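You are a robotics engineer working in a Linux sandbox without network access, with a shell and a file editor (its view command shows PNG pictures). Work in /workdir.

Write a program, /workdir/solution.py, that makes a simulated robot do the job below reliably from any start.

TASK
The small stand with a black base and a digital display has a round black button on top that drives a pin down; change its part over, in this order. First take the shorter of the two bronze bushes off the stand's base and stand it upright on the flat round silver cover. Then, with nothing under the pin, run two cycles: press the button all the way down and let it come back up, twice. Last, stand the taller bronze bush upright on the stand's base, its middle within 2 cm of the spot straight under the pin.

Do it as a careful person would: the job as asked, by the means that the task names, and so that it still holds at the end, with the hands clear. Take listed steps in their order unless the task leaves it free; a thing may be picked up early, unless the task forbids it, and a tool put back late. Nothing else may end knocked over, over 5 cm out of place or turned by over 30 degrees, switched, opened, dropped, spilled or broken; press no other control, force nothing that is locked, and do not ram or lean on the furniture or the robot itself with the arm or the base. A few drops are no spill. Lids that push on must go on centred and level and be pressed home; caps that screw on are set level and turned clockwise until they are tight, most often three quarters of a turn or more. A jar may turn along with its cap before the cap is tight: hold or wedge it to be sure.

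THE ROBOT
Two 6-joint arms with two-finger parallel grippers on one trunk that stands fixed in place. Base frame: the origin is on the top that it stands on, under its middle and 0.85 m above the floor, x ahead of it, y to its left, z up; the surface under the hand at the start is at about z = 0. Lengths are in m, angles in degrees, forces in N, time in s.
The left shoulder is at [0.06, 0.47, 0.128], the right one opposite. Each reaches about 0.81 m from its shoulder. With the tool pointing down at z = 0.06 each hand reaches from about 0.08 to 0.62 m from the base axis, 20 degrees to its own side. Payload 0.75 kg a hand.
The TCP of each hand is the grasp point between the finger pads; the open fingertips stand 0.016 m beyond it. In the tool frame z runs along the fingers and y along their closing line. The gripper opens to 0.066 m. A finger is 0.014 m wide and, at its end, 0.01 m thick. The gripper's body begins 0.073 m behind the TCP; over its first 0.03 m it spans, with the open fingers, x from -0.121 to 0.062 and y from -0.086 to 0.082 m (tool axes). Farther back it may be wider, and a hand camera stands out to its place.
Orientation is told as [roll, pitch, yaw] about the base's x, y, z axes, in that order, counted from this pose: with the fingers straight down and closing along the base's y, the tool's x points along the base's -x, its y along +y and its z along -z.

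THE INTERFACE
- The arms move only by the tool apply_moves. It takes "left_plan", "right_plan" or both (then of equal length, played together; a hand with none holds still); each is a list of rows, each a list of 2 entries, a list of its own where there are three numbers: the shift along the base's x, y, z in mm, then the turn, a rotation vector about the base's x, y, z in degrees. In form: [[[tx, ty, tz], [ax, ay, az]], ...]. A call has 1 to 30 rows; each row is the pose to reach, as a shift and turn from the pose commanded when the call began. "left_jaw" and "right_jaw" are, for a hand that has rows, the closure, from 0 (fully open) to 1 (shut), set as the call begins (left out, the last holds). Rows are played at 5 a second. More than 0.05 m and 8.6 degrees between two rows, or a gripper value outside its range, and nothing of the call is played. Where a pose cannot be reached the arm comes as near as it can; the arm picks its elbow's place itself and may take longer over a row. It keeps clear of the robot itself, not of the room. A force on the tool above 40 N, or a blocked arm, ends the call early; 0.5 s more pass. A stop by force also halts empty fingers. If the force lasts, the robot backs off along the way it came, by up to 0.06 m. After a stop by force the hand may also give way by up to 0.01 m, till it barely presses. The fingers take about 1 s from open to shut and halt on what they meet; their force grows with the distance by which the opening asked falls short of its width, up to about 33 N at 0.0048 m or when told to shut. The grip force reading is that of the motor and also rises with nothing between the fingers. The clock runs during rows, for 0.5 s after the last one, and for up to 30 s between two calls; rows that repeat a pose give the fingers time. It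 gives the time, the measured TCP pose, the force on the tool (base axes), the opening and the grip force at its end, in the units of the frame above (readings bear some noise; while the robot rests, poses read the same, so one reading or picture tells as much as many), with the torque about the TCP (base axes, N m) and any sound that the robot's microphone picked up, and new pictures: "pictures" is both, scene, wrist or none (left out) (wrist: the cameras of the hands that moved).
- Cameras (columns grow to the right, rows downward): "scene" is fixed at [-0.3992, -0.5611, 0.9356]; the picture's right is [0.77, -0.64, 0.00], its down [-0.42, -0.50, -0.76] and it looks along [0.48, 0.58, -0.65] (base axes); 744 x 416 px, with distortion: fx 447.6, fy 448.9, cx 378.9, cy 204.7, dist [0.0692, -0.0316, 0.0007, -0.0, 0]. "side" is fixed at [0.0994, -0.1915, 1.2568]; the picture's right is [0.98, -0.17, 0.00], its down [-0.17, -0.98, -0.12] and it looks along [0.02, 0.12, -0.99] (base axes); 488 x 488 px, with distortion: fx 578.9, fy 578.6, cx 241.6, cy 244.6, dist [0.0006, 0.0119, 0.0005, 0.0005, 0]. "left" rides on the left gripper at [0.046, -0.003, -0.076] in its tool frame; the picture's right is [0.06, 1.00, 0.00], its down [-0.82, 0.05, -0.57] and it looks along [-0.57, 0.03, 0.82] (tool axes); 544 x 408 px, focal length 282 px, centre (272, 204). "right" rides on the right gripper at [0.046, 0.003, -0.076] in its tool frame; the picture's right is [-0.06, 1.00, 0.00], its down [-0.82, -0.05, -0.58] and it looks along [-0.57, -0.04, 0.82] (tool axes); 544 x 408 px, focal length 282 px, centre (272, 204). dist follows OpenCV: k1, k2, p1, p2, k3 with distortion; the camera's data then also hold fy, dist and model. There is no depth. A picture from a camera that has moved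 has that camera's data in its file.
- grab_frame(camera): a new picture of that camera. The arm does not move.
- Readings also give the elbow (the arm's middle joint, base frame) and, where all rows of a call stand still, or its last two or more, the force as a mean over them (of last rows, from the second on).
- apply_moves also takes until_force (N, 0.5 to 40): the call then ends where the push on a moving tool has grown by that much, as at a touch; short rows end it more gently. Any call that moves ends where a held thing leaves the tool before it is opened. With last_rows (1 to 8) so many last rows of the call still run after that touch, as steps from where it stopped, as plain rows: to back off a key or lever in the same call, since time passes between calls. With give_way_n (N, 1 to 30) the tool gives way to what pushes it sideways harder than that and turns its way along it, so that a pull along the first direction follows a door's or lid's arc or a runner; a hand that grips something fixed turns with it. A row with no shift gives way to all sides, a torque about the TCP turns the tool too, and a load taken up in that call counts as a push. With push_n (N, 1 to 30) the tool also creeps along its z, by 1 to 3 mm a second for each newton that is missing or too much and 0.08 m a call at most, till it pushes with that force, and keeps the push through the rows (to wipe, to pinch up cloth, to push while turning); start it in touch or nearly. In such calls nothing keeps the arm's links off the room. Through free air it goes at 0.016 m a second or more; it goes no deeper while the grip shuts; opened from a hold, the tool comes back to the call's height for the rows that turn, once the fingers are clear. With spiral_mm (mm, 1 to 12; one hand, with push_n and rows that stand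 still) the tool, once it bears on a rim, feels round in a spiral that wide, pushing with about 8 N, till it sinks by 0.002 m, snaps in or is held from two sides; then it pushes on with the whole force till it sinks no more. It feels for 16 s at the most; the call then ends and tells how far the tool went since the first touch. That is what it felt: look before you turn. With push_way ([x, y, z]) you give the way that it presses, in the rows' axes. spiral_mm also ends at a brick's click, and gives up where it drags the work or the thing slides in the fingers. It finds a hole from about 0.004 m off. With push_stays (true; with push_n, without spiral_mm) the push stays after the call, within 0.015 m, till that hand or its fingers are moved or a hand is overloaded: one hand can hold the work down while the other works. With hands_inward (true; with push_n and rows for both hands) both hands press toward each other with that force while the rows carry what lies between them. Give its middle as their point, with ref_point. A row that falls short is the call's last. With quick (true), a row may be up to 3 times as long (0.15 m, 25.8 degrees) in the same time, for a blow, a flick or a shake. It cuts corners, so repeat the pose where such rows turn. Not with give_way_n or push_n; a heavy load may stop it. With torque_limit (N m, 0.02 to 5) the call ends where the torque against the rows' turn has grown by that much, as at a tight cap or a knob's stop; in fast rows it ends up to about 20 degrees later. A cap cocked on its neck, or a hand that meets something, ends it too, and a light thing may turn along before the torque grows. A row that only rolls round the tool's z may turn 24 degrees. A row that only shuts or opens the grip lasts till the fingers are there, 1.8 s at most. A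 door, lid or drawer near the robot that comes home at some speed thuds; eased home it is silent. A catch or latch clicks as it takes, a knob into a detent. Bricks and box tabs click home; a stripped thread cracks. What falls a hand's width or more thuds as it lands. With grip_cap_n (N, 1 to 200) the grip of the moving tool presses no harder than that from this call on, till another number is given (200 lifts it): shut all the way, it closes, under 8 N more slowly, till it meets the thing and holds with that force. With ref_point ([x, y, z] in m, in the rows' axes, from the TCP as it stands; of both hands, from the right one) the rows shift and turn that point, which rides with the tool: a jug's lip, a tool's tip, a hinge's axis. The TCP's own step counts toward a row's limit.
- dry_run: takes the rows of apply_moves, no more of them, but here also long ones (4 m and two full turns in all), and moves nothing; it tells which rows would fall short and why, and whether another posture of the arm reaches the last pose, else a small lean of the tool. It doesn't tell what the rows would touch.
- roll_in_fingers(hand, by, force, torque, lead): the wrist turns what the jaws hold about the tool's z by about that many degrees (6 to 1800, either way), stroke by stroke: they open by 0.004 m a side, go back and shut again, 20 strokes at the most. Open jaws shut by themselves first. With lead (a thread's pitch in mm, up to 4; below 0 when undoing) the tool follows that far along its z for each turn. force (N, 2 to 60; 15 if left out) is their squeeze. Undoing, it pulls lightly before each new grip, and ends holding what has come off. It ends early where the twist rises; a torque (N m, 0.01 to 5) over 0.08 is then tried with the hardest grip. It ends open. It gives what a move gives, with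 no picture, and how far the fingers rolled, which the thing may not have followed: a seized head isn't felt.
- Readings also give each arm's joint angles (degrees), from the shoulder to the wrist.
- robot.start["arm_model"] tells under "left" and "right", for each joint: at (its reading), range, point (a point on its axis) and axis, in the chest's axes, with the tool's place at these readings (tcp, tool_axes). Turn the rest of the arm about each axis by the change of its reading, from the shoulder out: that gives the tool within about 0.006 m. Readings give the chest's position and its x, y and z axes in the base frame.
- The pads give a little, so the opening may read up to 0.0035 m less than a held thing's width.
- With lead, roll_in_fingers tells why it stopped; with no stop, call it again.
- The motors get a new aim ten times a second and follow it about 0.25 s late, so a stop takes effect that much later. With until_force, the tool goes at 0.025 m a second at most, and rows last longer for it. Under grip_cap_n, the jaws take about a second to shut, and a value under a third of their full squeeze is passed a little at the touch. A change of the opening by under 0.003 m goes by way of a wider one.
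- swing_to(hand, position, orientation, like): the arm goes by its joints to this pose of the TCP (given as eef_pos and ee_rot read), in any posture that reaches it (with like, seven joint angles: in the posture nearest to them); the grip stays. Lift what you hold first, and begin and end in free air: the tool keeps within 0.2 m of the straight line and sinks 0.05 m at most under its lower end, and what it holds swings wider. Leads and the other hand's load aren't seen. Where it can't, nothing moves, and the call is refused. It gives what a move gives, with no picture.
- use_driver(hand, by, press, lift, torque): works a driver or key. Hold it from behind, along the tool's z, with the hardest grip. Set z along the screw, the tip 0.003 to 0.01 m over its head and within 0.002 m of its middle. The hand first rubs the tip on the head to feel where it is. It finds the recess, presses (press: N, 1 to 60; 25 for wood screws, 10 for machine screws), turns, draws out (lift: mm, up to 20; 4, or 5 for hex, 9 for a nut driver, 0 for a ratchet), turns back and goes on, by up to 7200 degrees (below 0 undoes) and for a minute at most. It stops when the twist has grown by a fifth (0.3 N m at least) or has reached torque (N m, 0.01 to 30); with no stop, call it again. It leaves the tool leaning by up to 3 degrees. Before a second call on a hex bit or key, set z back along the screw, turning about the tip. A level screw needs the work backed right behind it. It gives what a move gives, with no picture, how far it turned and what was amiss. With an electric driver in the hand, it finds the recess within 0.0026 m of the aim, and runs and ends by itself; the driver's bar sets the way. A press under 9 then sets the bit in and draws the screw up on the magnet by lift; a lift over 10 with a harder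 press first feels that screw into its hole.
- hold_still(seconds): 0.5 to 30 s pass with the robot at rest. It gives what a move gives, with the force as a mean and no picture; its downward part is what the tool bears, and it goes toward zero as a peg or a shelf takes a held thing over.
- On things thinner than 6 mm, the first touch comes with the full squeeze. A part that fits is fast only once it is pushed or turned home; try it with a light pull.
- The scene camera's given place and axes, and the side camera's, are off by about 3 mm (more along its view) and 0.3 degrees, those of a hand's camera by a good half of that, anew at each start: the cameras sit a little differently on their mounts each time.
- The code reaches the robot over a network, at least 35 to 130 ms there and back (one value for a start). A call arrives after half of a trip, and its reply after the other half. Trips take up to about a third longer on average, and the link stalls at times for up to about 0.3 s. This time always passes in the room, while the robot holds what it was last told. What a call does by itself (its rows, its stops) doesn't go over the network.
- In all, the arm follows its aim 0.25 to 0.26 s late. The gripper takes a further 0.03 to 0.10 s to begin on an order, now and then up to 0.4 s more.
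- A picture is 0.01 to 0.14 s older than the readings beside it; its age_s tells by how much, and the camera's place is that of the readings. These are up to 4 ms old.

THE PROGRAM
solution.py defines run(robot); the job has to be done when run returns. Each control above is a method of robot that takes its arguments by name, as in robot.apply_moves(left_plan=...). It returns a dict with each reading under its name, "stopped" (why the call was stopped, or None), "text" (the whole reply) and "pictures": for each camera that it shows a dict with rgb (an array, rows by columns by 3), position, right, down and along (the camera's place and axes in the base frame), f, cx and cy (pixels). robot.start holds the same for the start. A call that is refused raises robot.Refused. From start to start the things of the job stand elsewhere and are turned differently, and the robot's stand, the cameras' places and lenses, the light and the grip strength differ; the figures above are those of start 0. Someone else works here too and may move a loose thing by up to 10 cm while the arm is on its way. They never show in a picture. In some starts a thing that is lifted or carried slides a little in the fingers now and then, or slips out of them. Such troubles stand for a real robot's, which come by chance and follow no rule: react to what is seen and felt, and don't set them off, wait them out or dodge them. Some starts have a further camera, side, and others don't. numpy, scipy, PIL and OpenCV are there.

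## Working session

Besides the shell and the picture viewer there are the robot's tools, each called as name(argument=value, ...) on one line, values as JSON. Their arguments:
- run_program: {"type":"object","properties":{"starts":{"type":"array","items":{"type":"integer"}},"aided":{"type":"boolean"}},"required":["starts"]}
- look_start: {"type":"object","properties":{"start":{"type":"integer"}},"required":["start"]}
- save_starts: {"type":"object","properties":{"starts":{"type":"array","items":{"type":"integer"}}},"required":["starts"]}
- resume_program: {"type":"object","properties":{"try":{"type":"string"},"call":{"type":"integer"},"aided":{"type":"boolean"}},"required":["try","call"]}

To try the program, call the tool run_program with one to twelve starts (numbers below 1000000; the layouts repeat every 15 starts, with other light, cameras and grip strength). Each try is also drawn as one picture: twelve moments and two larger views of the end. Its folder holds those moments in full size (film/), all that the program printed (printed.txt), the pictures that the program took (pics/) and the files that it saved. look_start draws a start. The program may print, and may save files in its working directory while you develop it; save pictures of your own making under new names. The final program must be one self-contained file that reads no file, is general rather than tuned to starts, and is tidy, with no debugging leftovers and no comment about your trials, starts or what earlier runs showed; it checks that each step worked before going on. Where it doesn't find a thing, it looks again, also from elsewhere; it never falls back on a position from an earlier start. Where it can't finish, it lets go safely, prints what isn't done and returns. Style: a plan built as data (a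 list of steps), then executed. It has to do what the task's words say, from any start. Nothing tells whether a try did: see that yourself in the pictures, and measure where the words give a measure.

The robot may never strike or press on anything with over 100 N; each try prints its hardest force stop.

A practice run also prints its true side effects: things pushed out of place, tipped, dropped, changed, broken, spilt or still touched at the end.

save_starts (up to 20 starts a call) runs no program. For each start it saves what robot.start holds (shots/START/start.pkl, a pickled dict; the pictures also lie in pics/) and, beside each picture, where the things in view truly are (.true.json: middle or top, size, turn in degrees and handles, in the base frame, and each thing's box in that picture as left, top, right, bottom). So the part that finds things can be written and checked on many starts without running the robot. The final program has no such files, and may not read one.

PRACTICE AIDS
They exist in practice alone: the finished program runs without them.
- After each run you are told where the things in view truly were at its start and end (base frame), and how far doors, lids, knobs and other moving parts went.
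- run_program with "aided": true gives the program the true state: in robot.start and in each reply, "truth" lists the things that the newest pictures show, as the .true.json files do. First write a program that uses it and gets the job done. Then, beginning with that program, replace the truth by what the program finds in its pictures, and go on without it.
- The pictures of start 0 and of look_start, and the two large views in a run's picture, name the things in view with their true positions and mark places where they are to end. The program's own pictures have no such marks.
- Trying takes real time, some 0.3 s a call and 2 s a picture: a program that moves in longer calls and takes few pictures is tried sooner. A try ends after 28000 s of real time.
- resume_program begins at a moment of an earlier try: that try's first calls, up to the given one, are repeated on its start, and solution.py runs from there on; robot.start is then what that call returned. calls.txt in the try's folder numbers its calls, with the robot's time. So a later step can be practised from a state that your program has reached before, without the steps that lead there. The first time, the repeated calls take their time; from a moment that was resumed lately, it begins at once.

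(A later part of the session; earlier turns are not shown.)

```bash
cd /workdir; cat src/a_geometry.py src/b_arm.py
```

```text
"""Change the part over on the height gauge.

The fixed cameras find the stand, the cover and the two bushes. The hand comes
in leaning, so that it passes under the gauge's head, and its own camera
measures where it truly is before each grasp, press and release.
Lengths are in metres and angles in degrees; a pose is a 4 x 4 matrix.
"""
import copy
import functools
import itertools
from collections import namedtuple

import cv2
import numpy as np
from scipy.spatial.transform import Rotation


class Trouble(Exception):
    """A step did not go as it should."""


# ------------------------------------------------------------------ geometry

def turn(axis, degrees):
    """Rotation matrices about a coordinate axis (0, 1 or 2)."""
    angle = np.radians(degrees)
    i, j = (axis + 1) % 3, (axis + 2) % 3
    matrix = np.zeros(np.shape(angle) + (3, 3))
    matrix[..., axis, axis] = 1
    matrix[..., i, i] = matrix[..., j, j] = np.cos(angle)
    matrix[..., j, i] = np.sin(angle)
    matrix[..., i, j] = -np.sin(angle)
    return matrix


def pose(position=(0, 0, 0), rotation=np.eye(3)):
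    position = np.asarray(position, float)
    matrix = np.zeros(position.shape[:-1] + (4, 4))
    matrix[..., :3, :3], matrix[..., :3, 3], matrix[..., 3, 3] = rotation, position, 1
    return matrix


def nudge(steps):
    """The poses of shifts and turns [x, y, z, rotation vector]."""
    return pose(steps[..., :3], Rotation.from_rotvec(steps[..., 3:], degrees=True).as_matrix())


def carry(frame, points):
    """Points given in a frame, as seen from outside it."""
    return points @ np.swapaxes(frame[..., :3, :3], -1, -2) + frame[..., None, :3, 3]


def unit(vectors):
    return vectors / np.maximum(np.linalg.norm(vectors, axis=-1, keepdims=True), 1e-12)


def wrap(degrees):
    return (degrees + 180) % 360 - 180


def apart(first, second):
    """Distance over the bench between two poses."""
    return np.linalg.norm(first[:2, 3] - second[:2, 3])


def tilt(frame):
    """The angle between a frame's z axis and the vertical."""
    return np.degrees(np.arccos(min(abs(frame[2, 2]), 1)))


def hand_pose(ways):
    """Poses of waypoints [x, y, z, heading, lean]; lean 0 is fingers down, 90 level."""
    ways = np.asarray(ways, float)
    return pose(ways[..., :3], turn(2, ways[..., 3]) @ turn(1, 180 - ways[..., 4]))


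def waypoint(hand):
    """The waypoint nearest to a hand's pose."""
    heading = np.degrees(np.arctan2(-hand[0, 1], hand[1, 1]))
    fingers = turn(2, -heading) @ hand[:3, 2]
    return np.r_[hand[:3, 3], heading, np.degrees(np.arctan2(fingers[0], -fingers[2]))]


def shifted(way, back=0.0, up=0.0, lean=0.0):
    """A waypoint drawn back against its heading, raised and leant further."""
    heading = np.radians(way[3])
    return way + [-back * np.cos(heading), -back * np.sin(heading), up, 0, lean]


def densify(ways, step=0.02, degrees=5.0):
    """The waypoints with others between them, no more than a step apart."""
    dense = [ways[0]]
    for start, end in zip(ways, ways[1:]):
        change = end - start
        count = max(np.linalg.norm(change[:3]) / step, np.linalg.norm(change[3:]) / degrees, 1)
        dense.extend(np.linspace(start, end, int(np.ceil(count)) + 1)[1:])
    return np.array(dense)


class Estimate:
    """Six small errors that are learnt as the job goes on, with a square root of their covariance."""

    def __init__(self, doubts):
        self.value, self.root = np.zeros(6), np.diag(doubts)

    def loosen(self, doubts):
        self.root = np.linalg.cholesky(self.root @ self.root.T + np.diag(doubts) ** 2)

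    def learn(self, step, narrowing):
        self.value, self.root = self.value + self.root @ step, self.root @ narrowing


class Solid(namedtuple("Solid", "frame half round margin")):
    """A box or a cylinder about its frame's z, and the room to leave around it."""

    def moved(self, frame):
        return self._replace(frame=frame @ self.frame)

    def local(self, points):
        return (points - self.frame[:3, 3]) @ self.frame[:3, :3]

    def distance(self, points):
        local = np.abs(self.local(points))
        if self.round:
            local = np.stack([np.hypot(local[..., 0], local[..., 1]), local[..., 2]], -1)
        beyond = local - (self.half[1:] if self.round else self.half)
        return np.linalg.norm(np.maximum(beyond, 0), axis=-1) + np.minimum(beyond.max(-1), 0)

    def hides(self, eye, points):
        """Which of the points lie behind this solid, as seen from the eye."""
        eye = self.local(eye)
        rays = self.local(points) - eye + 1e-12
        ends = np.sort([(side * self.half - eye) / rays for side in (-1, 1)], axis=0)
        enter, leave = ends[0].max(-1), ends[1].min(-1)
        if self.round:
            square = (rays[..., :2] ** 2).sum(-1)
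            middle = -(rays[..., :2] @ eye[:2]) / square
            chord = middle ** 2 - (eye[:2] @ eye[:2] - self.half[0] ** 2) / square
            reach = np.sign(chord) * np.sqrt(np.abs(chord))
            enter, leave = np.maximum(enter, middle - reach), np.minimum(leave, middle + reach)
        return (np.minimum(leave, 1) - np.maximum(enter, 0)) * np.linalg.norm(rays, axis=-1) > 0.003

    def silhouette(self, eye, spacing):
        """Points of the outline that the eye sees, with directions along it and out of it."""
        eye, axes, half = self.local(eye), np.eye(3), self.half
        lines, found = [], [np.zeros((0, 9))]
        if self.round:
            facing = np.degrees(np.arctan2(eye[1], eye[0]))
            spread = np.degrees(np.arccos(half[0] / max(np.hypot(*eye[:2]), half[0])))
            lines = [(out, 2) for out in turn(2, [facing - spread, facing + spread])[..., 0]]
            rim = turn(2, np.arange(0, 360, np.degrees(spacing / half[0])))
            for end in (-1, 1):
                arc = rim[(rim[..., 0] @ eye > half[0]) != (end * eye[2] > half[2])]
                out = arc[..., 0] + end * axes[2]
                found.append(np.c_[half * out, arc[..., 1], out])
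        else:
            for axis, a, b in itertools.product(range(3), (-1, 1), (-1, 1)):
                i, j = (axis + 1) % 3, (axis + 2) % 3
                if (a * eye[i] > half[i]) != (b * eye[j] > half[j]):
                    lines.append((a * axes[i] + b * axes[j], axis))
        for out, axis in lines:
            count = int(2 * half[axis] / spacing)
            steps = spacing * (np.arange(count) - (count - 1) / 2)[:, None]
            found.append(np.c_[half * out + steps * axes[axis], np.tile([*axes[axis], *out], (count, 1))])
        points, along, out = (part @ self.frame[:3, :3].T for part in np.hsplit(np.vstack(found), 3))
        return points + self.frame[:3, 3], along, out


def box(x, y, z, margin=0.025):
    spans = np.array([x, y, z], float)
    return Solid(pose(spans.mean(1)), np.abs(spans[:, 1] - spans[:, 0]) / 2, False, margin)


def post(x, y, z, radius, margin=0.025):
    return box((x - radius, x + radius), (y - radius, y + radius), z, margin)._replace(round=True)


def rod(start, end, radius, margin=0.025):
    start, end = np.asarray(start, float), np.asarray(end, float)
    along = unit(end - start)
    across = unit(np.cross(along, np.eye(3)[np.argmin(np.abs(along))]))
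    frame = pose((start + end) / 2, np.stack([across, np.cross(along, across), along], 1))
    return Solid(frame, np.array([radius, radius, np.linalg.norm(end - start) / 2]), True, margin)


# -------------------------------------------------------------------- shapes

BUSH_RADIUS, BUSH_HEIGHT = 0.0195, {"short": 0.032, "tall": 0.05}
COVER_RADIUS, COVER_TOP = 0.07, 0.012
BASE_TOP, BUTTON_TOP, STROKE = 0.045, 0.309, 0.07

# A thing is a list of parts. The outline of each part with a weight is sought by its tone.
Part = namedtuple("Part", "name solid tone weight", defaults=(0, 0))
LIGHT, DARK, BRONZE, SILVER, GREEN = range(5)
BASE = box((-0.066, 0.162), (-0.0786, 0.0786), (0, BASE_TOP), 0.014)
DISPLAY = box((-0.0187, -0.0173), (-0.0333, 0.0333), (0.178, 0.204), 0.018)
SHAPES = {
    # The stand counts from the bench under its pin; x runs from the display to the column.
    "stand": [Part("base", BASE, DARK, 1),
              Part("column", post(0.124, 0, (BASE_TOP, 0.285), 0.014)),
              Part("bracket", box((0.017, 0.14), (-0.018, 0.018), (0.177, 0.205), 0.018)),
              Part("head", box((-0.0173, 0.017), (-0.0385, 0.0385), (0.1625, 0.2225), 0.018), DARK, 0.5),
              Part("display", DISPLAY, LIGHT, 3),
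              Part("foot", post(0, 0, (0.116, 0.122), 0.022, 0.01), LIGHT, 0.5),
              Part("pin", post(0, 0, (0.122, 0.297), 0.004, 0.018)),
              Part("button", post(0, 0, (0.297, BUTTON_TOP), 0.0135, 0.018), DARK, 1)],
    "cover": [Part("cover", post(0, 0, (0, COVER_TOP), COVER_RADIUS, 0.014)),
              Part("face", post(0, 0, (COVER_TOP, COVER_TOP), COVER_RADIUS - 0.001), SILVER, 1)],
    # A bush counts from its middle; the chamfer at its foot does not show.
    **{name: [Part(name, post(0, 0, (0.0015 - height / 2, height / 2), BUSH_RADIUS, 0.02), BRONZE, 1),
              *(Part("bore", post(0, 0, (end, end), 0.013), DARK, 0.7) for end in (-height / 2, height / 2))]
       for name, height in BUSH_HEIGHT.items()},
}
GREEN_BUTTON = [Part("green button", post(0, 0, (0.062, 0.071), 0.012), GREEN, 1)]
BENCH = box((-1, 1), (-1.5, 1.5), (-1, 0), 0.01)
# The robot's own camera mast stands at the origin, and so tells how a camera truly sits.
MAST = [Part("foot", post(0, 0, (0, 0.033), 0.053, 0.02), DARK, 1),
        Part("plate", box((-0.036, 0.036), (-0.036, 0.036), (0.043, 0.058), 0.02), DARK, 1),
        Part("collar", post(0, 0, (0.058, 0.085), 0.03)),
        Part("pole", rod((0, 0, 0.09), (-0.16, 0, 0.58), 0.017)),
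        Part("camera", box((-0.18, -0.05), (-0.08, 0.08), (0.58, 0.76)))]


# ---------------------------------------------------------------------- arms

@functools.lru_cache
def hand_spheres(opening):
    """Spheres [x, y, z, radius] in the tool frame that fill the gripper and wrist."""
    spheres = [(0.051, 0, -0.087, 0.011), (0.03, 0, -0.092, 0.01), (0, 0, -0.12, 0.033),
               (0, 0, -0.16, 0.034), (0, 0, -0.2, 0.036), (-0.05, 0, -0.13, 0.015)]
    for side in (-1, 1):
        spheres += [(-0.105, side * 0.011, -0.112, 0.015), (-0.08, side * 0.011, -0.125, 0.015),
                    (0, side * (opening / 2 + 0.003), 0.011, 0.004)]
        for edge in (-1, 1):
            spheres += [(edge * x, side * (opening / 2 + y), z, radius) for x, y, z, radius in
                        ((0.006, 0.006, -0.01, 0.007), (0.012, 0.011, -0.032, 0.01),
                         (0.018, 0.015, -0.057, 0.012))]
            spheres += [(edge * 0.014, side * y, -0.09, 0.015) for y in (0.014, 0.042, 0.068)]
    return np.array(spheres)


def finger_corners(opening):
    """For each finger, points in the tool frame whose hull holds what the hand's camera sees of it."""
    corners = np.array([(0.006, -0.001, 0.018), (-0.005, -0.001, 0.018), (-0.03, -0.001, -0.06),
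                        (0.016, 0.03, -0.02), (0.022, 0.08, -0.04), (-0.03, 0.1, -0.06)]) + [0, opening / 2, 0]
    return corners, corners * [1, -1, 1]


class Arm:
    """One arm: its kinematics and its moves."""

    FINGERS_DOWN = np.diag([-1.0, 1.0, -1.0])
    # Postures, as joint angles of the right arm. The wrist bends one way at rest and the
    # other way when it is ready for low work.
    REST = np.array([[0, -35, 80, 0, 100, 0], [0, -25, 80, 0, 100, 0]])
    READY = np.array([[101, -28, 112, 106, -83, -98], [96, -18, 97, 118, -83, -106],
                      [110, -20, 108, 116, -100, -87]])
    LOOKOUTS = np.array([[85, -22, 88, 0, 120, 0], [55, -28, 88, 0, 118, 0]])
    # By about so much each joint may truly stand off its reading, and that may change in a small move.
    OFFSET = np.array([1.4, 0.8, 0.8, 2.5, 2.3, 3.0])
    DRIFT = np.array([0.15, 0.2, 0.2, 0.25, 0.25, 0.3])

    def __init__(self, robot, side):
        self.robot, self.side, self.reading = robot, side, robot.start
        model = robot.start["arm_model"][side]
        points = np.array(model["point"])
        upper, fore = points[3] - points[1], points[5] - points[3]
        self.shoulder = points[1] + robot.start["chest position"]
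        self.lengths = [np.linalg.norm(v) for v in (upper, fore, model["tcp"] - points[5])]
        self.crook = np.degrees(np.arctan2(upper[0], upper[2])) - model["at"][1]
        self.mirror = np.sign(model["axis"][0][2]) ** np.array([1, 0, 0, 1, 0, 1])
        self.limits = np.delete(model["range"], 2, 0)
        self.aimed, self.moving = self.joints(), np.zeros(6)
        self.bend, self.parked = 1, True
        self.offsets, self.measured_at = Estimate(self.OFFSET), self.joints()

    def read(self, name):
        return self.reading[f"{self.side}_{name}"]

    def joints(self):
        return np.delete(self.read("joint angles"), 2) * self.mirror

    def read_pose(self):
        rotation = Rotation.from_euler("xyz", self.read("ee_rot"), degrees=True).as_matrix()
        return pose(self.read("eef_pos"), rotation @ self.FINGERS_DOWN)

    def pose(self, offsets=None):
        """Where the hand truly is, by these offsets of the joints or by the ones learnt so far."""
        joints, offsets = self.joints(), self.offsets.value if offsets is None else offsets
        return self.read_pose() @ np.linalg.inv(self.forward(joints)[2]) @ self.forward(joints + offsets)[2]

    def drift(self):
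        """Trust the learnt offsets the less, the farther the arm has moved since they were measured."""
        moved, self.measured_at = np.linalg.norm(self.joints() - self.measured_at), self.joints()
        self.offsets.loosen(self.DRIFT * min(1 + moved / 40, 3))

    def holds(self):
        return abs(self.read("opening") - 2 * BUSH_RADIUS) < 0.012

    def imagined(self, bend):
        """This arm for planning, as it would begin with its wrist bent this way."""
        if bend == self.bend and not self.parked:
            return self
        arm = copy.copy(self)
        arm.bend = bend
        arm.aimed = arm.hub()
        return arm

    def hub(self):
        """The high posture at which work with the wrist bent this way begins and ends."""
        return (self.REST if self.bend > 0 else self.READY)[0] * self.mirror

    def way(self):
        return waypoint(self.forward(self.aimed + self.offsets.value)[2])

    def forward(self, joints):
        """The elbow, the wrist and the tool's pose at these joint angles."""
        q = np.moveaxis(joints, -1, 0)
        swivel = turn(2, q[0])
        forearm = swivel @ turn(1, q[1] + q[2])
        tool = forearm @ turn(2, q[3]) @ turn(1, q[4]) @ turn(2, q[5])
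        elbow = self.shoulder + self.lengths[0] * (swivel @ turn(1, q[1] + self.crook))[..., 2]
        wrist = elbow + self.lengths[1] * forearm[..., 2]
        return elbow, wrist, pose(wrist + self.lengths[2] * tool[..., 2], tool)

    def inverse(self, poses):
        """Joint angles for tool poses; not a number where they are out of reach."""
        upper, fore, tool = self.lengths
        x, y, z = np.moveaxis(poses[..., :3, 3] - tool * poses[..., :3, 2] - self.shoulder, -1, 0)
        span = np.sqrt(x * x + y * y + z * z)
        span = np.where((span > 0.05) & (span < upper + fore - 0.002), span, np.nan)
        swivel, slope = np.degrees([np.arctan2(y, x), np.arctan2(np.hypot(x, y), z)])
        raised, dropped = [np.degrees(np.arccos((a * a + span * span - b * b) / (2 * a * span)))
                           for a, b in ((upper, fore), (fore, upper))]
        forearm = turn(2, swivel) @ turn(1, slope + dropped)
        wrist = self.bend * np.swapaxes(forearm, -1, -2) @ poses[..., :3, :3]
        angles = np.degrees([np.arctan2(wrist[..., 1, 2], wrist[..., 0, 2]),
                             self.bend * np.arccos(np.clip(self.bend * wrist[..., 2, 2], -1, 1)),
                             np.arctan2(wrist[..., 2, 1], -wrist[..., 2, 0])])
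        return np.stack([swivel, slope - raised - self.crook, raised + dropped + self.crook, *angles], -1)

    def solve(self, ways):
        return self.inverse(hand_pose(ways)) - self.offsets.value

    def ease(self, joints):
        """1 or more where a path keeps well off the arm's limits, 0 or less where it fails."""
        if np.isnan(joints).any() or np.abs(np.diff(joints, axis=0)).max(initial=0) > 40:
            return -1.0
        play = np.minimum(joints - self.limits[:, 0], self.limits[:, 1] - joints).min()
        bent_wrist = np.abs(joints[:, 4]).min()
        bent_elbow = joints[:, 2].min() - self.crook
        return min(play / 15, (bent_wrist - 6) / 20, (bent_elbow - 15) / 30)

    def spheres(self, joints, opening, load=None):
        """Centres and radii of spheres that fill the arm, and a load given in the tool frame."""
        elbow, wrist, tool = self.forward(joints + self.offsets.value)
        hand = hand_spheres(opening) if load is None else np.vstack([hand_spheres(opening), load])
        links = [elbow + share * (wrist - elbow) for share in np.linspace(0, 0.88, 8)]
        links += [elbow + share * (self.shoulder - elbow) for share in (0.2, 0.4, 0.6)]
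        radii = np.r_[hand[:, 3], 0.05, 0.045, [0.03] * 9]
        return np.concatenate([carry(tool, hand[:, :3]), np.stack(links, -2)], -2), radii

    def commanded(self, joints, moving):
        """The pose to command so that the soft joints come to rest at these angles.

        Each joint sags under the weight it bears, and trails by its friction.
        """
        elbow, wrist, tool = self.forward(joints)
        weight = tool[:3, 3] - 0.1 * tool[:3, 2]
        swivel = turn(2, joints[0])
        forearm = swivel @ turn(1, joints[1] + joints[2]) @ turn(2, joints[3])
        lever = [-np.cross(axis, weight - point)[2] for axis, point in
                 ((swivel[:, 1], self.shoulder), (forearm[:, 2], wrist), (forearm[:, 1], wrist))]
        sag = np.array([0, 2.7 * lever[0], 0.3, 4 * lever[1], 3 * lever[2], 0])
        lag = np.array([0.22, 0.35 + 1.5 * abs(lever[0]), 0.45, 0.22, 0.22, 0.22])
        return self.forward(joints - sag + lag * moving)[2]

    def row(self, joints, moving):
        base, aim = self.commanded(self.aimed, self.moving), self.commanded(joints, moving)
        rotation = Rotation.from_matrix(aim[:3, :3] @ base[:3, :3].T).as_rotvec(degrees=True)
        return [(1000 * (aim[:3, 3] - base[:3, 3])).tolist(), rotation.tolist()]

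    def rows(self, path):
        """Rows for a path of joint angles, and the way each joint last moves on it."""
        rows, moving, last = [], self.moving, self.aimed
        for joints in path:
            changed = np.abs(joints - last) > 0.15
            moving = np.where(changed, np.sign(joints - last), moving)
            last = np.where(changed, joints, last)
            rows.append(self.row(joints, moving))
        return rows, moving

    def path(self, ways, step=0.02):
        """Joint angles from where the hand is aimed, through the waypoints."""
        start = self.way()
        start[3] = ways[0][3] + wrap(start[3] - ways[0][3])
        path = self.solve(densify([start, *ways], step, min(4.5, 300 * step)))
        if np.isnan(path).any() or np.abs(path[0] - self.aimed).max() > 60:
            raise Trouble(f"the {self.side} hand cannot reach that far")
        levelling = np.linspace(self.aimed, path[0], int(np.abs(path[0] - self.aimed).max() / 2) + 1)
        return np.vstack([levelling[1:], path[1:]])

    def may_go(self, ways):
        """Whether the robot's own check lets the hand pass through the waypoints."""
        try:
            path = self.path(ways)
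            rows, _ = self.rows(path[np.unique(np.linspace(0, len(path) - 1, 30).astype(int))])
            return "short" not in self.robot.dry_run(**{f"{self.side}_plan": rows})["text"]
        except (Trouble, self.robot.Refused):
            return False

    def send(self, rows, **options):
        self.reading = self.robot.apply_moves(**{f"{self.side}_plan": rows}, **options)
        if self.reading["stopped"]:
            self.take_stock()
            self.moving = np.zeros(6)
            raise Trouble(f"the {self.side} hand was {self.reading['stopped']}")

    def take_stock(self):
        """Count the next move from where the arm has got to."""
        self.aimed = self.inverse(self.read_pose())

    def go(self, *ways, step=0.02, touching=False):
        """Move through the waypoints; returns by how much the hand is off the last one."""
        path = self.path(ways, step)
        for part in np.array_split(path, int(np.ceil(len(path) / 29))):
            rows, self.moving = self.rows(part)
            self.aimed = part[-1]
            self.send(rows + rows[-1:])
        miss = self.pose()[:3, 3] - ways[-1][:3]
        if not touching:
            self.take_stock()
        return miss

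    def reach(self, *ways, step=0.008, within=0.0025):
        """Move through the waypoints and settle on the last."""
        miss = np.linalg.norm(self.go(*ways, step=step))
        for _ in range(2):
            if within < miss < 0.012:
                miss = np.linalg.norm(self.go(ways[-1], step=step))
        if miss >= 0.012:
            raise Trouble(f"the {self.side} hand fell {miss:.3f} m short")

    def lower(self, way, firmness):
        """Go down until something bears the hand; returns how far above the waypoint that is.

        The hand is borne once it trails its aim by the firmness more than it did on the way.
        """
        lags = []
        for depth in np.arange(-0.004, 0.024, 0.003):
            lags.append(self.go(shifted(way, 0, -depth), step=0.008, touching=True)[2])
            if lags[-1] - min(lags) > firmness:
                break
        there = self.inverse(self.read_pose())
        easing = self.row(there, self.moving)
        self.aimed = there
        self.send([easing])
        return lags[-1] - depth

    def grip(self, closure):
        self.send([[[0, 0, 0], [0, 0, 0]]] * 7, **{f"{self.side}_jaw": closure})

    def swing(self, postures):
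        """Go by the joints to the first of these postures that the robot accepts."""
        for joints in postures * self.mirror:
            aim = self.forward(joints)[2]
            angles = Rotation.from_matrix(aim[:3, :3] @ self.FINGERS_DOWN).as_euler("xyz", degrees=True)
            try:
                self.reading = self.robot.swing_to(
                    hand=self.side, position=aim[:3, 3].tolist(), orientation=angles.tolist(),
                    like=np.insert(joints * self.mirror, 2, 0).tolist())
            except self.robot.Refused:
                continue
            self.bend, self.moving = int(np.sign(self.joints()[4])), np.sign(joints - self.aimed)
            self.take_stock()
            if not self.reading["stopped"] and np.abs(self.joints() - joints).max() < 10:
                return
        raise Trouble(f"the {self.side} arm did not finish its swing")
```

```bash
cd /workdir; cat src/c_vision.py src/c_world.py
```

```text
# -------------------------------------------------------------------- vision

def ramp(values, low, high):
    return np.clip((values - low) / (high - low), 0, 1)


def tones(rgb):
    """Maps of how light, dark, bronze, silver and green each pixel is; a clear edge steps by 1."""
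    rgb = cv2.GaussianBlur(rgb.astype(np.float32), (0, 0), 0.7)
    light = rgb.mean(2)
    tint = -np.diff(np.log(rgb + 8), axis=2)                  # red over green, green over blue
    pale = (light >= np.percentile(light[light < 245], 75)) & (light < 245)
    red, yellow = np.moveaxis(tint - np.median(tint[pale], 0), 2, 0)
    hue = red / np.maximum(yellow, 0.05)
    bronze = ramp(yellow, 0.15, 0.6) * ramp(hue, 0.16, 0.27) * ramp(hue, 1.3, 0.9)
    # Close it across the glare of a rim, and give it back the pixel that blur takes off its edge.
    bronze = cv2.erode(cv2.dilate(bronze, np.ones((7, 7))), np.ones((5, 5)))
    silver = np.clip(cv2.GaussianBlur(red - yellow, (0, 0), 1), -0.05, 0.12) * ramp(light, 50, 100)
    green = ramp(-red, 0.15, 0.7) * ramp(yellow, 0, 0.15)
    return np.float32([light / 40, -light / 40, bronze / 0.45, silver / 0.04, green / 0.45])


class View:
    """A picture, its camera, and the pixels that the arms leave free.

    The camera is that of the arm given as its carrier, and then its errors are the offsets of that
    arm's joints; or it is a fixed one, and they are its own shift and turn.
    """

    def __init__(self, picture, errors, carrier=None):
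        axes = np.transpose([picture[name] for name in ("right", "down", "along")])
        self.given, self.errors, self.carrier = pose(picture["position"], axes), errors, carrier
        self.frame = self.camera(errors.value)
        self.focal = np.float32([picture["f"], picture.get("fy", picture["f"])])
        self.centre = np.float32([picture["cx"], picture["cy"]])
        self.distortion = np.float32(picture.get("dist", np.zeros(5)))
        self.tones = tones(picture["rgb"])
        self.free = np.ones(self.tones.shape[1:], np.uint8)
        if carrier:
            for finger in finger_corners(carrier.read("opening")):
                corners = np.int32(self.pixels(carry(carrier.pose(), finger)))
                cv2.fillConvexPoly(self.free, cv2.convexHull(corners), 0)

    def camera(self, errors):
        """The camera's true frame, given its errors."""
        if self.carrier:
            return self.carrier.pose(errors) @ np.linalg.inv(self.carrier.read_pose()) @ self.given
        return self.given @ nudge(errors)

    def learn(self, sighting):
        self.errors.learn(sighting.step, sighting.narrowing)
        self.frame = self.camera(self.errors.value)

    def blot_out(self, centres, radii):
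        depths = (centres - self.frame[:3, 3]) @ self.frame[:3, 2]
        for pixel, radius, depth in zip(self.pixels(centres), radii, depths):
            if depth > 0.1 and np.abs(pixel).max() < 2000:
                size = int(self.focal[0] * (radius + 0.006) / depth)
                cv2.circle(self.free, (int(pixel[0]), int(pixel[1])), size, 0, -1)

    def project(self, local):
        """The pixels of points that are given in the camera's frame."""
        depth = np.maximum(local[..., 2], 1e-3)
        x, y = local[..., 0] / depth, local[..., 1] / depth
        k1, k2, _, _, k3 = self.distortion
        square = np.minimum(x * x + y * y, 1.3)
        swell = 1 + square * (k1 + square * (k2 + square * k3))
        return np.stack([x * swell, y * swell], -1) * self.focal + self.centre

    def pixels(self, points, camera=None):
        return self.project(carry(np.linalg.inv(self.frame if camera is None else camera), points))

    def bronze_rays(self):
        """The directions in which the camera sees patches of bronze."""
        mask = (self.tones[BRONZE] > 1) * self.free
        _, _, stats, centres = cv2.connectedComponentsWithStats(mask)
        rays = []
        for centre in centres[1:][stats[1:, cv2.CC_STAT_AREA] >= 15]:
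            flat = cv2.undistortPoints((centre - self.centre)[None, None] / self.focal, np.eye(3), self.distortion)
            rays.append(self.frame[:3, :3] @ np.r_[flat.ravel(), 1])
        return rays

    def shows(self, pixels):
        height, width = self.free.shape
        x, y = np.moveaxis(np.int32(np.clip(pixels, 0, 9999)), -1, 0)
        inside = (x > 1) & (x < width - 2) & (y > 1) & (y < height - 2)
        return inside & (self.free[y * inside, x * inside] > 0)

    def sample(self, pixels, tone):
        height, width = self.free.shape
        x, y = np.moveaxis(np.float32(pixels), -1, 0)
        return cv2.remap(self.tones.reshape(-1, width), np.clip(x, 0, width - 1),
                         np.clip(y, 0, height - 1) + tone * height, cv2.INTER_LINEAR)

    def outline(self, parts, frame, blockers, camera, spacing):
        """A thing's outline: points in its frame, outward directions in the picture, tones, weights.

        Also the weight that the outline would have with nothing in the way.
        """
        eye, solids = camera[:3, 3], [part.solid.moved(frame) for part in parts]
        found = [np.zeros((0, 11))]
        for part, solid in zip(parts, solids):
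            edge_on = not solid.half.all() and abs(unit(solid.local(eye))[2]) < 0.15
            if part.weight and not edge_on:
                step = spacing * np.linalg.norm(solid.frame[:3, 3] - eye) / self.focal[0]
                points, along, out = solid.silhouette(eye, min(step, 0.4 * max(solid.half), 0.012))
                rows = np.c_[points, along, out, np.tile([part.tone, part.weight], (len(points), 1))]
                for other in solids:
                    if other is not solid:
                        rows = rows[~other.hides(eye, rows[:, :3])]
                found.append(rows)
        rows = np.vstack(found)
        whole = rows[:, -1].sum()
        for other in blockers:
            rows = rows[~other.hides(eye, rows[:, :3])]
        points, along, out, tone, weight = np.hsplit(rows, [3, 6, 9, 10])
        pixels, ahead, beside = (self.pixels(points + 1e-4 * way, camera) for way in (0, along, out))
        across = unit(ahead - pixels)[:, ::-1] * [1, -1]
        across *= np.sign((across * (beside - pixels)).sum(1, keepdims=True))
        points = carry(np.linalg.inv(frame), points)
        return *map(np.float32, (points, across, tone[:, 0], weight[:, 0])), whole


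# score: how clearly the outline shows, up to 1; seen: the share of it that is in sight;
# frame: the thing's pose; step, narrowing: what that tells about the errors of the view
Sighting = namedtuple("Sighting", "score seen frame step narrowing")
EDGE_ERROR = 0.6     # pixels


def fit(view, parts, frame, doubt, looseness=0.0, blockers=(), count=1500, blur=8):
    """Fit a thing's pose, and the errors of the view, to the edges in that view.

    The doubt tells how far the thing may be shifted and turned, the looseness by how many times
    their own doubt the errors may change. Random poses are scored, and the best of them bred
    again against ever sharper edges.
    """
    free, random = np.r_[doubt, [looseness] * 6] > 0, np.random.default_rng(0)

    def poses(states):
        things = nudge(states[:, :6] * doubt)
        things = pose(frame[:3, 3] + things[:, :3, 3], things[:, :3, :3] @ frame[:3, :3])
        steps = looseness * states[:None if looseness else 1, 6:]
        return things, view.camera(view.errors.value + steps @ view.errors.root.T)

    def judge(states, gap):
        """For each state the contrast along the outline, the weight in sight, and where the edges lie."""
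        things, cameras = poses(states)
        points, outward, tone, weight, whole = view.outline(parts, things[0], blockers, cameras[0], max(5, 1.5 * gap))
        if not len(points):
            return np.zeros(len(states)), np.zeros(len(states)), np.zeros((len(states), 0)), 1
        pixels = view.project(carry(np.float32(np.linalg.inv(cameras) @ things), points))
        weight = weight * view.shows(pixels)
        contrast = view.sample(pixels - gap * outward, tone) - view.sample(pixels + gap * outward, tone)
        edges = (pixels * outward).sum(2)[:, weight[0] > 0]
        return (weight * np.tanh(contrast)).sum(1), weight.sum(1), edges, whole

    def stiffness(state, gap):
        """The mean square of the pixels by which the edges move as the state changes."""
        edges = judge(state + np.vstack([np.zeros(12), 0.01 * np.eye(12)]), gap)[2]
        slopes = (edges[1:] - edges[0]) / 0.01
        return slopes @ slopes.T / (edges.shape[1] + 1)

    states = np.vstack([np.zeros(12), random.normal(size=(4 * count, 12)) * free])
    for gap in np.geomspace(blur, 1.2, 7):
        total, seen, _, _ = judge(states, gap)
        merit = total / (np.percentile(seen, 75) + 2) - 0.004 * (states ** 2).sum(1)
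        best = states[np.argsort(-merit)[:int(count * gap / blur / 10)]]
        spread = np.linalg.inv(stiffness(best[0], gap) / (0.35 * gap) ** 2 + 60 / gap * np.eye(12))
        noise = random.multivariate_normal(np.zeros(12), spread, count) * free
        states = np.vstack([best, best[np.arange(count) % len(best)] + noise])
    state = np.median(best, 0)
    (total,), (seen,), _, whole = judge(state[None], 2.0)
    # In directions that the edges tell little about, keep to what was known before.
    remaining = np.linalg.inv(np.eye(12) + stiffness(state, 2.0) / EDGE_ERROR ** 2)
    state = state - remaining @ state
    narrowing = looseness * np.linalg.cholesky(remaining[6:, 6:]) if looseness else np.eye(6)
    return Sighting(total / (seen + 2), seen / whole, poses(state[None])[0][0], looseness * state[6:], narrowing)


# --------------------------------------------------------------------- world

FIXED_CAMERA_DOUBT = np.array([0.003, 0.003, 0.005, 0.3, 0.3, 0.3])
EXACT = np.zeros(6)
CLEAR = {"stand": 0.45, "cover": 0.4, "short": 0.4, "tall": 0.4}    # least scores of a sighting


def level_doubt(shift, spin=0.0):
    return np.array([shift, shift, 0, 0, 0, spin])


def weight_of(sighting):
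    return sighting.score * sighting.seen ** 0.5


class World:
    """Where the things of the job are, as far as the cameras have told."""

    def __init__(self):
        self.places = {}
        self.lost = set(SHAPES)
        self.neighbours = []

    def solids(self, without=()):
        """All that an arm has to keep clear of."""
        things = [part.solid.moved(frame) for name, frame in self.places.items() for part in SHAPES[name]
                  if name not in without and part.name not in without and part.solid.half.all()]
        return [part.solid for part in MAST] + things

    def support(self, point):
        """The height of the surface under a point."""
        for name, height in (("stand", BASE_TOP), ("cover", COVER_TOP)):
            if name in self.places:
                if SHAPES[name][0].solid.moved(self.places[name]).distance(np.r_[point[:2], 0.005]) < 0:
                    return height
        return 0.0

    def rested(self, name, point, axis=None):
        """The pose of a bush at rest under a point: upright, or lying with its axis at this heading."""
        if axis is None:
            return pose([*point[:2], self.support(point) + BUSH_HEIGHT[name] / 2])
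        return pose([*point[:2], self.support(point) + BUSH_RADIUS], turn(2, axis) @ turn(1, 90))

    def guesses(self, name, view):
        """The points at which a bush would be if it were one of the bronze patches of a view."""
        eye, points = view.frame[:3, 3], []
        others = [self.places[other][:3, 3] for other in BUSH_HEIGHT
                  if other != name and other in self.places and other not in self.lost]
        for ray in unit(np.reshape(view.bronze_rays(), (-1, 3))):
            if ray[2] < -0.1 and all(np.linalg.norm(np.cross(ray, other - eye)) > 0.03 for other in others):
                for level in (0.0, COVER_TOP, BASE_TOP):
                    point = eye + ray * (level + BUSH_HEIGHT[name] / 2 - eye[2]) / ray[2]
                    if self.support(point) == level and -0.15 < point[0] < 0.65 and abs(point[1]) < 0.55:
                        points.append(point)
        if name not in self.places:      # at first the shorter bush is the one on the stand
            points = [point for point in points if (point[2] > BASE_TOP) == (name == "short")]
        return points

    def search(self, name, view, blockers):
        """Fits of a thing anywhere in a view."""
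        def refine(frame, shift, spin):
            if view.carrier:
                return fit(view, SHAPES[name], frame, level_doubt(2.5 * shift, spin), 1, blockers, 800, 10)
            return fit(view, SHAPES[name], frame, level_doubt(shift, spin), 0, blockers, 200, 3)

        if name in BUSH_HEIGHT:
            fits = []
            for point in self.guesses(name, view):
                fits.append(refine(self.rested(name, point), 0.008, 0))
                if name in self.places and fits[-1].score < 0.75:
                    fits += [refine(self.rested(name, point, axis), 0.008, 15) for axis in range(0, 180, 45)]
            return fits
        middle, doubt = ((0.35, [0.06, 0.2, 0, 0, 0, 12]) if name == "stand" else (0.12, [0.11, 0.22, 0, 0, 0, 0]))
        wide = fit(view, SHAPES[name], pose((middle, 0, 0)), doubt, count=4000)
        if view.carrier and name in self.places:
            wide = fit(view, SHAPES[name], self.places[name], level_doubt(0.05), 1, blockers, 4000, 14)
        return [refine(wide.frame, 0.004, doubt[5] / 8)]

    def locate(self, name, views):
        """Look for a thing where it was, then anywhere. Out of sight, it is taken to have stayed."""
        blockers, fits = self.solids([name, *self.lost]), []
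        if name not in self.lost:
            place = self.places[name]
            fits = [fit(view, SHAPES[name], place, level_doubt(0.005), 0, blockers, 150, 3) for view in views]
            best = max(fits, key=weight_of)
            if best.score > 0.65 and best.seen > 0.6 and apart(best.frame, place) > 0.008:
                self.places[name] = best.frame
            if any(f.score >= CLEAR[name] and f.seen >= 0.3 for f in fits):
                return
        hidden = fits and max(f.seen for f in fits) < 0.7
        if hidden and name == "stand":
            return
        found = [f for view in views for f in self.search(name, view, blockers)
                 if f.score >= CLEAR[name] and f.seen >= 0.3 and not (hidden and apart(f.frame, place) > 0.15)]
        if found:
            best = max(found, key=weight_of)
            self.places[name] = best.frame.copy()
            self.places[name][:2, 3] = np.mean([f.frame[:2, 3] for f in found if apart(f.frame, best.frame) < 0.015], 0)
            self.lost.discard(name)
        elif not hidden:
            self.lost.add(name)

    def note_neighbours(self, views):
        """Keep out of the strips beside the stand, where the bench's other gear is.

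        The green button of the control box tells how near that is; without it, it is taken to
        touch the stand.
        """
        x, y = self.places["stand"][:2, 3]
        fits = [fit(view, GREEN_BUTTON, pose((x - 0.125, y + 0.25, 0)), [0.02, 0.1, 0, 0, 0, 0], count=3000, blur=3)
                for view in views]
        edge = min([f.frame[1, 3] - 0.036 for f in fits if f.score > 0.6], default=y + 0.08)
        edge = max(edge, y + 0.078)
        self.neighbours = [box((x - 0.15, 1), (edge, 1), (0, 0.078)), box((x + 0.12, 1), (edge, 1), (0, 0.11)),
                           box((x - 0.09, 1), (edge + 0.125, 1), (0, 0.21)),
                           box((x - 0.15, 1), (-1, y - 0.2), (0, 0.062))]
```

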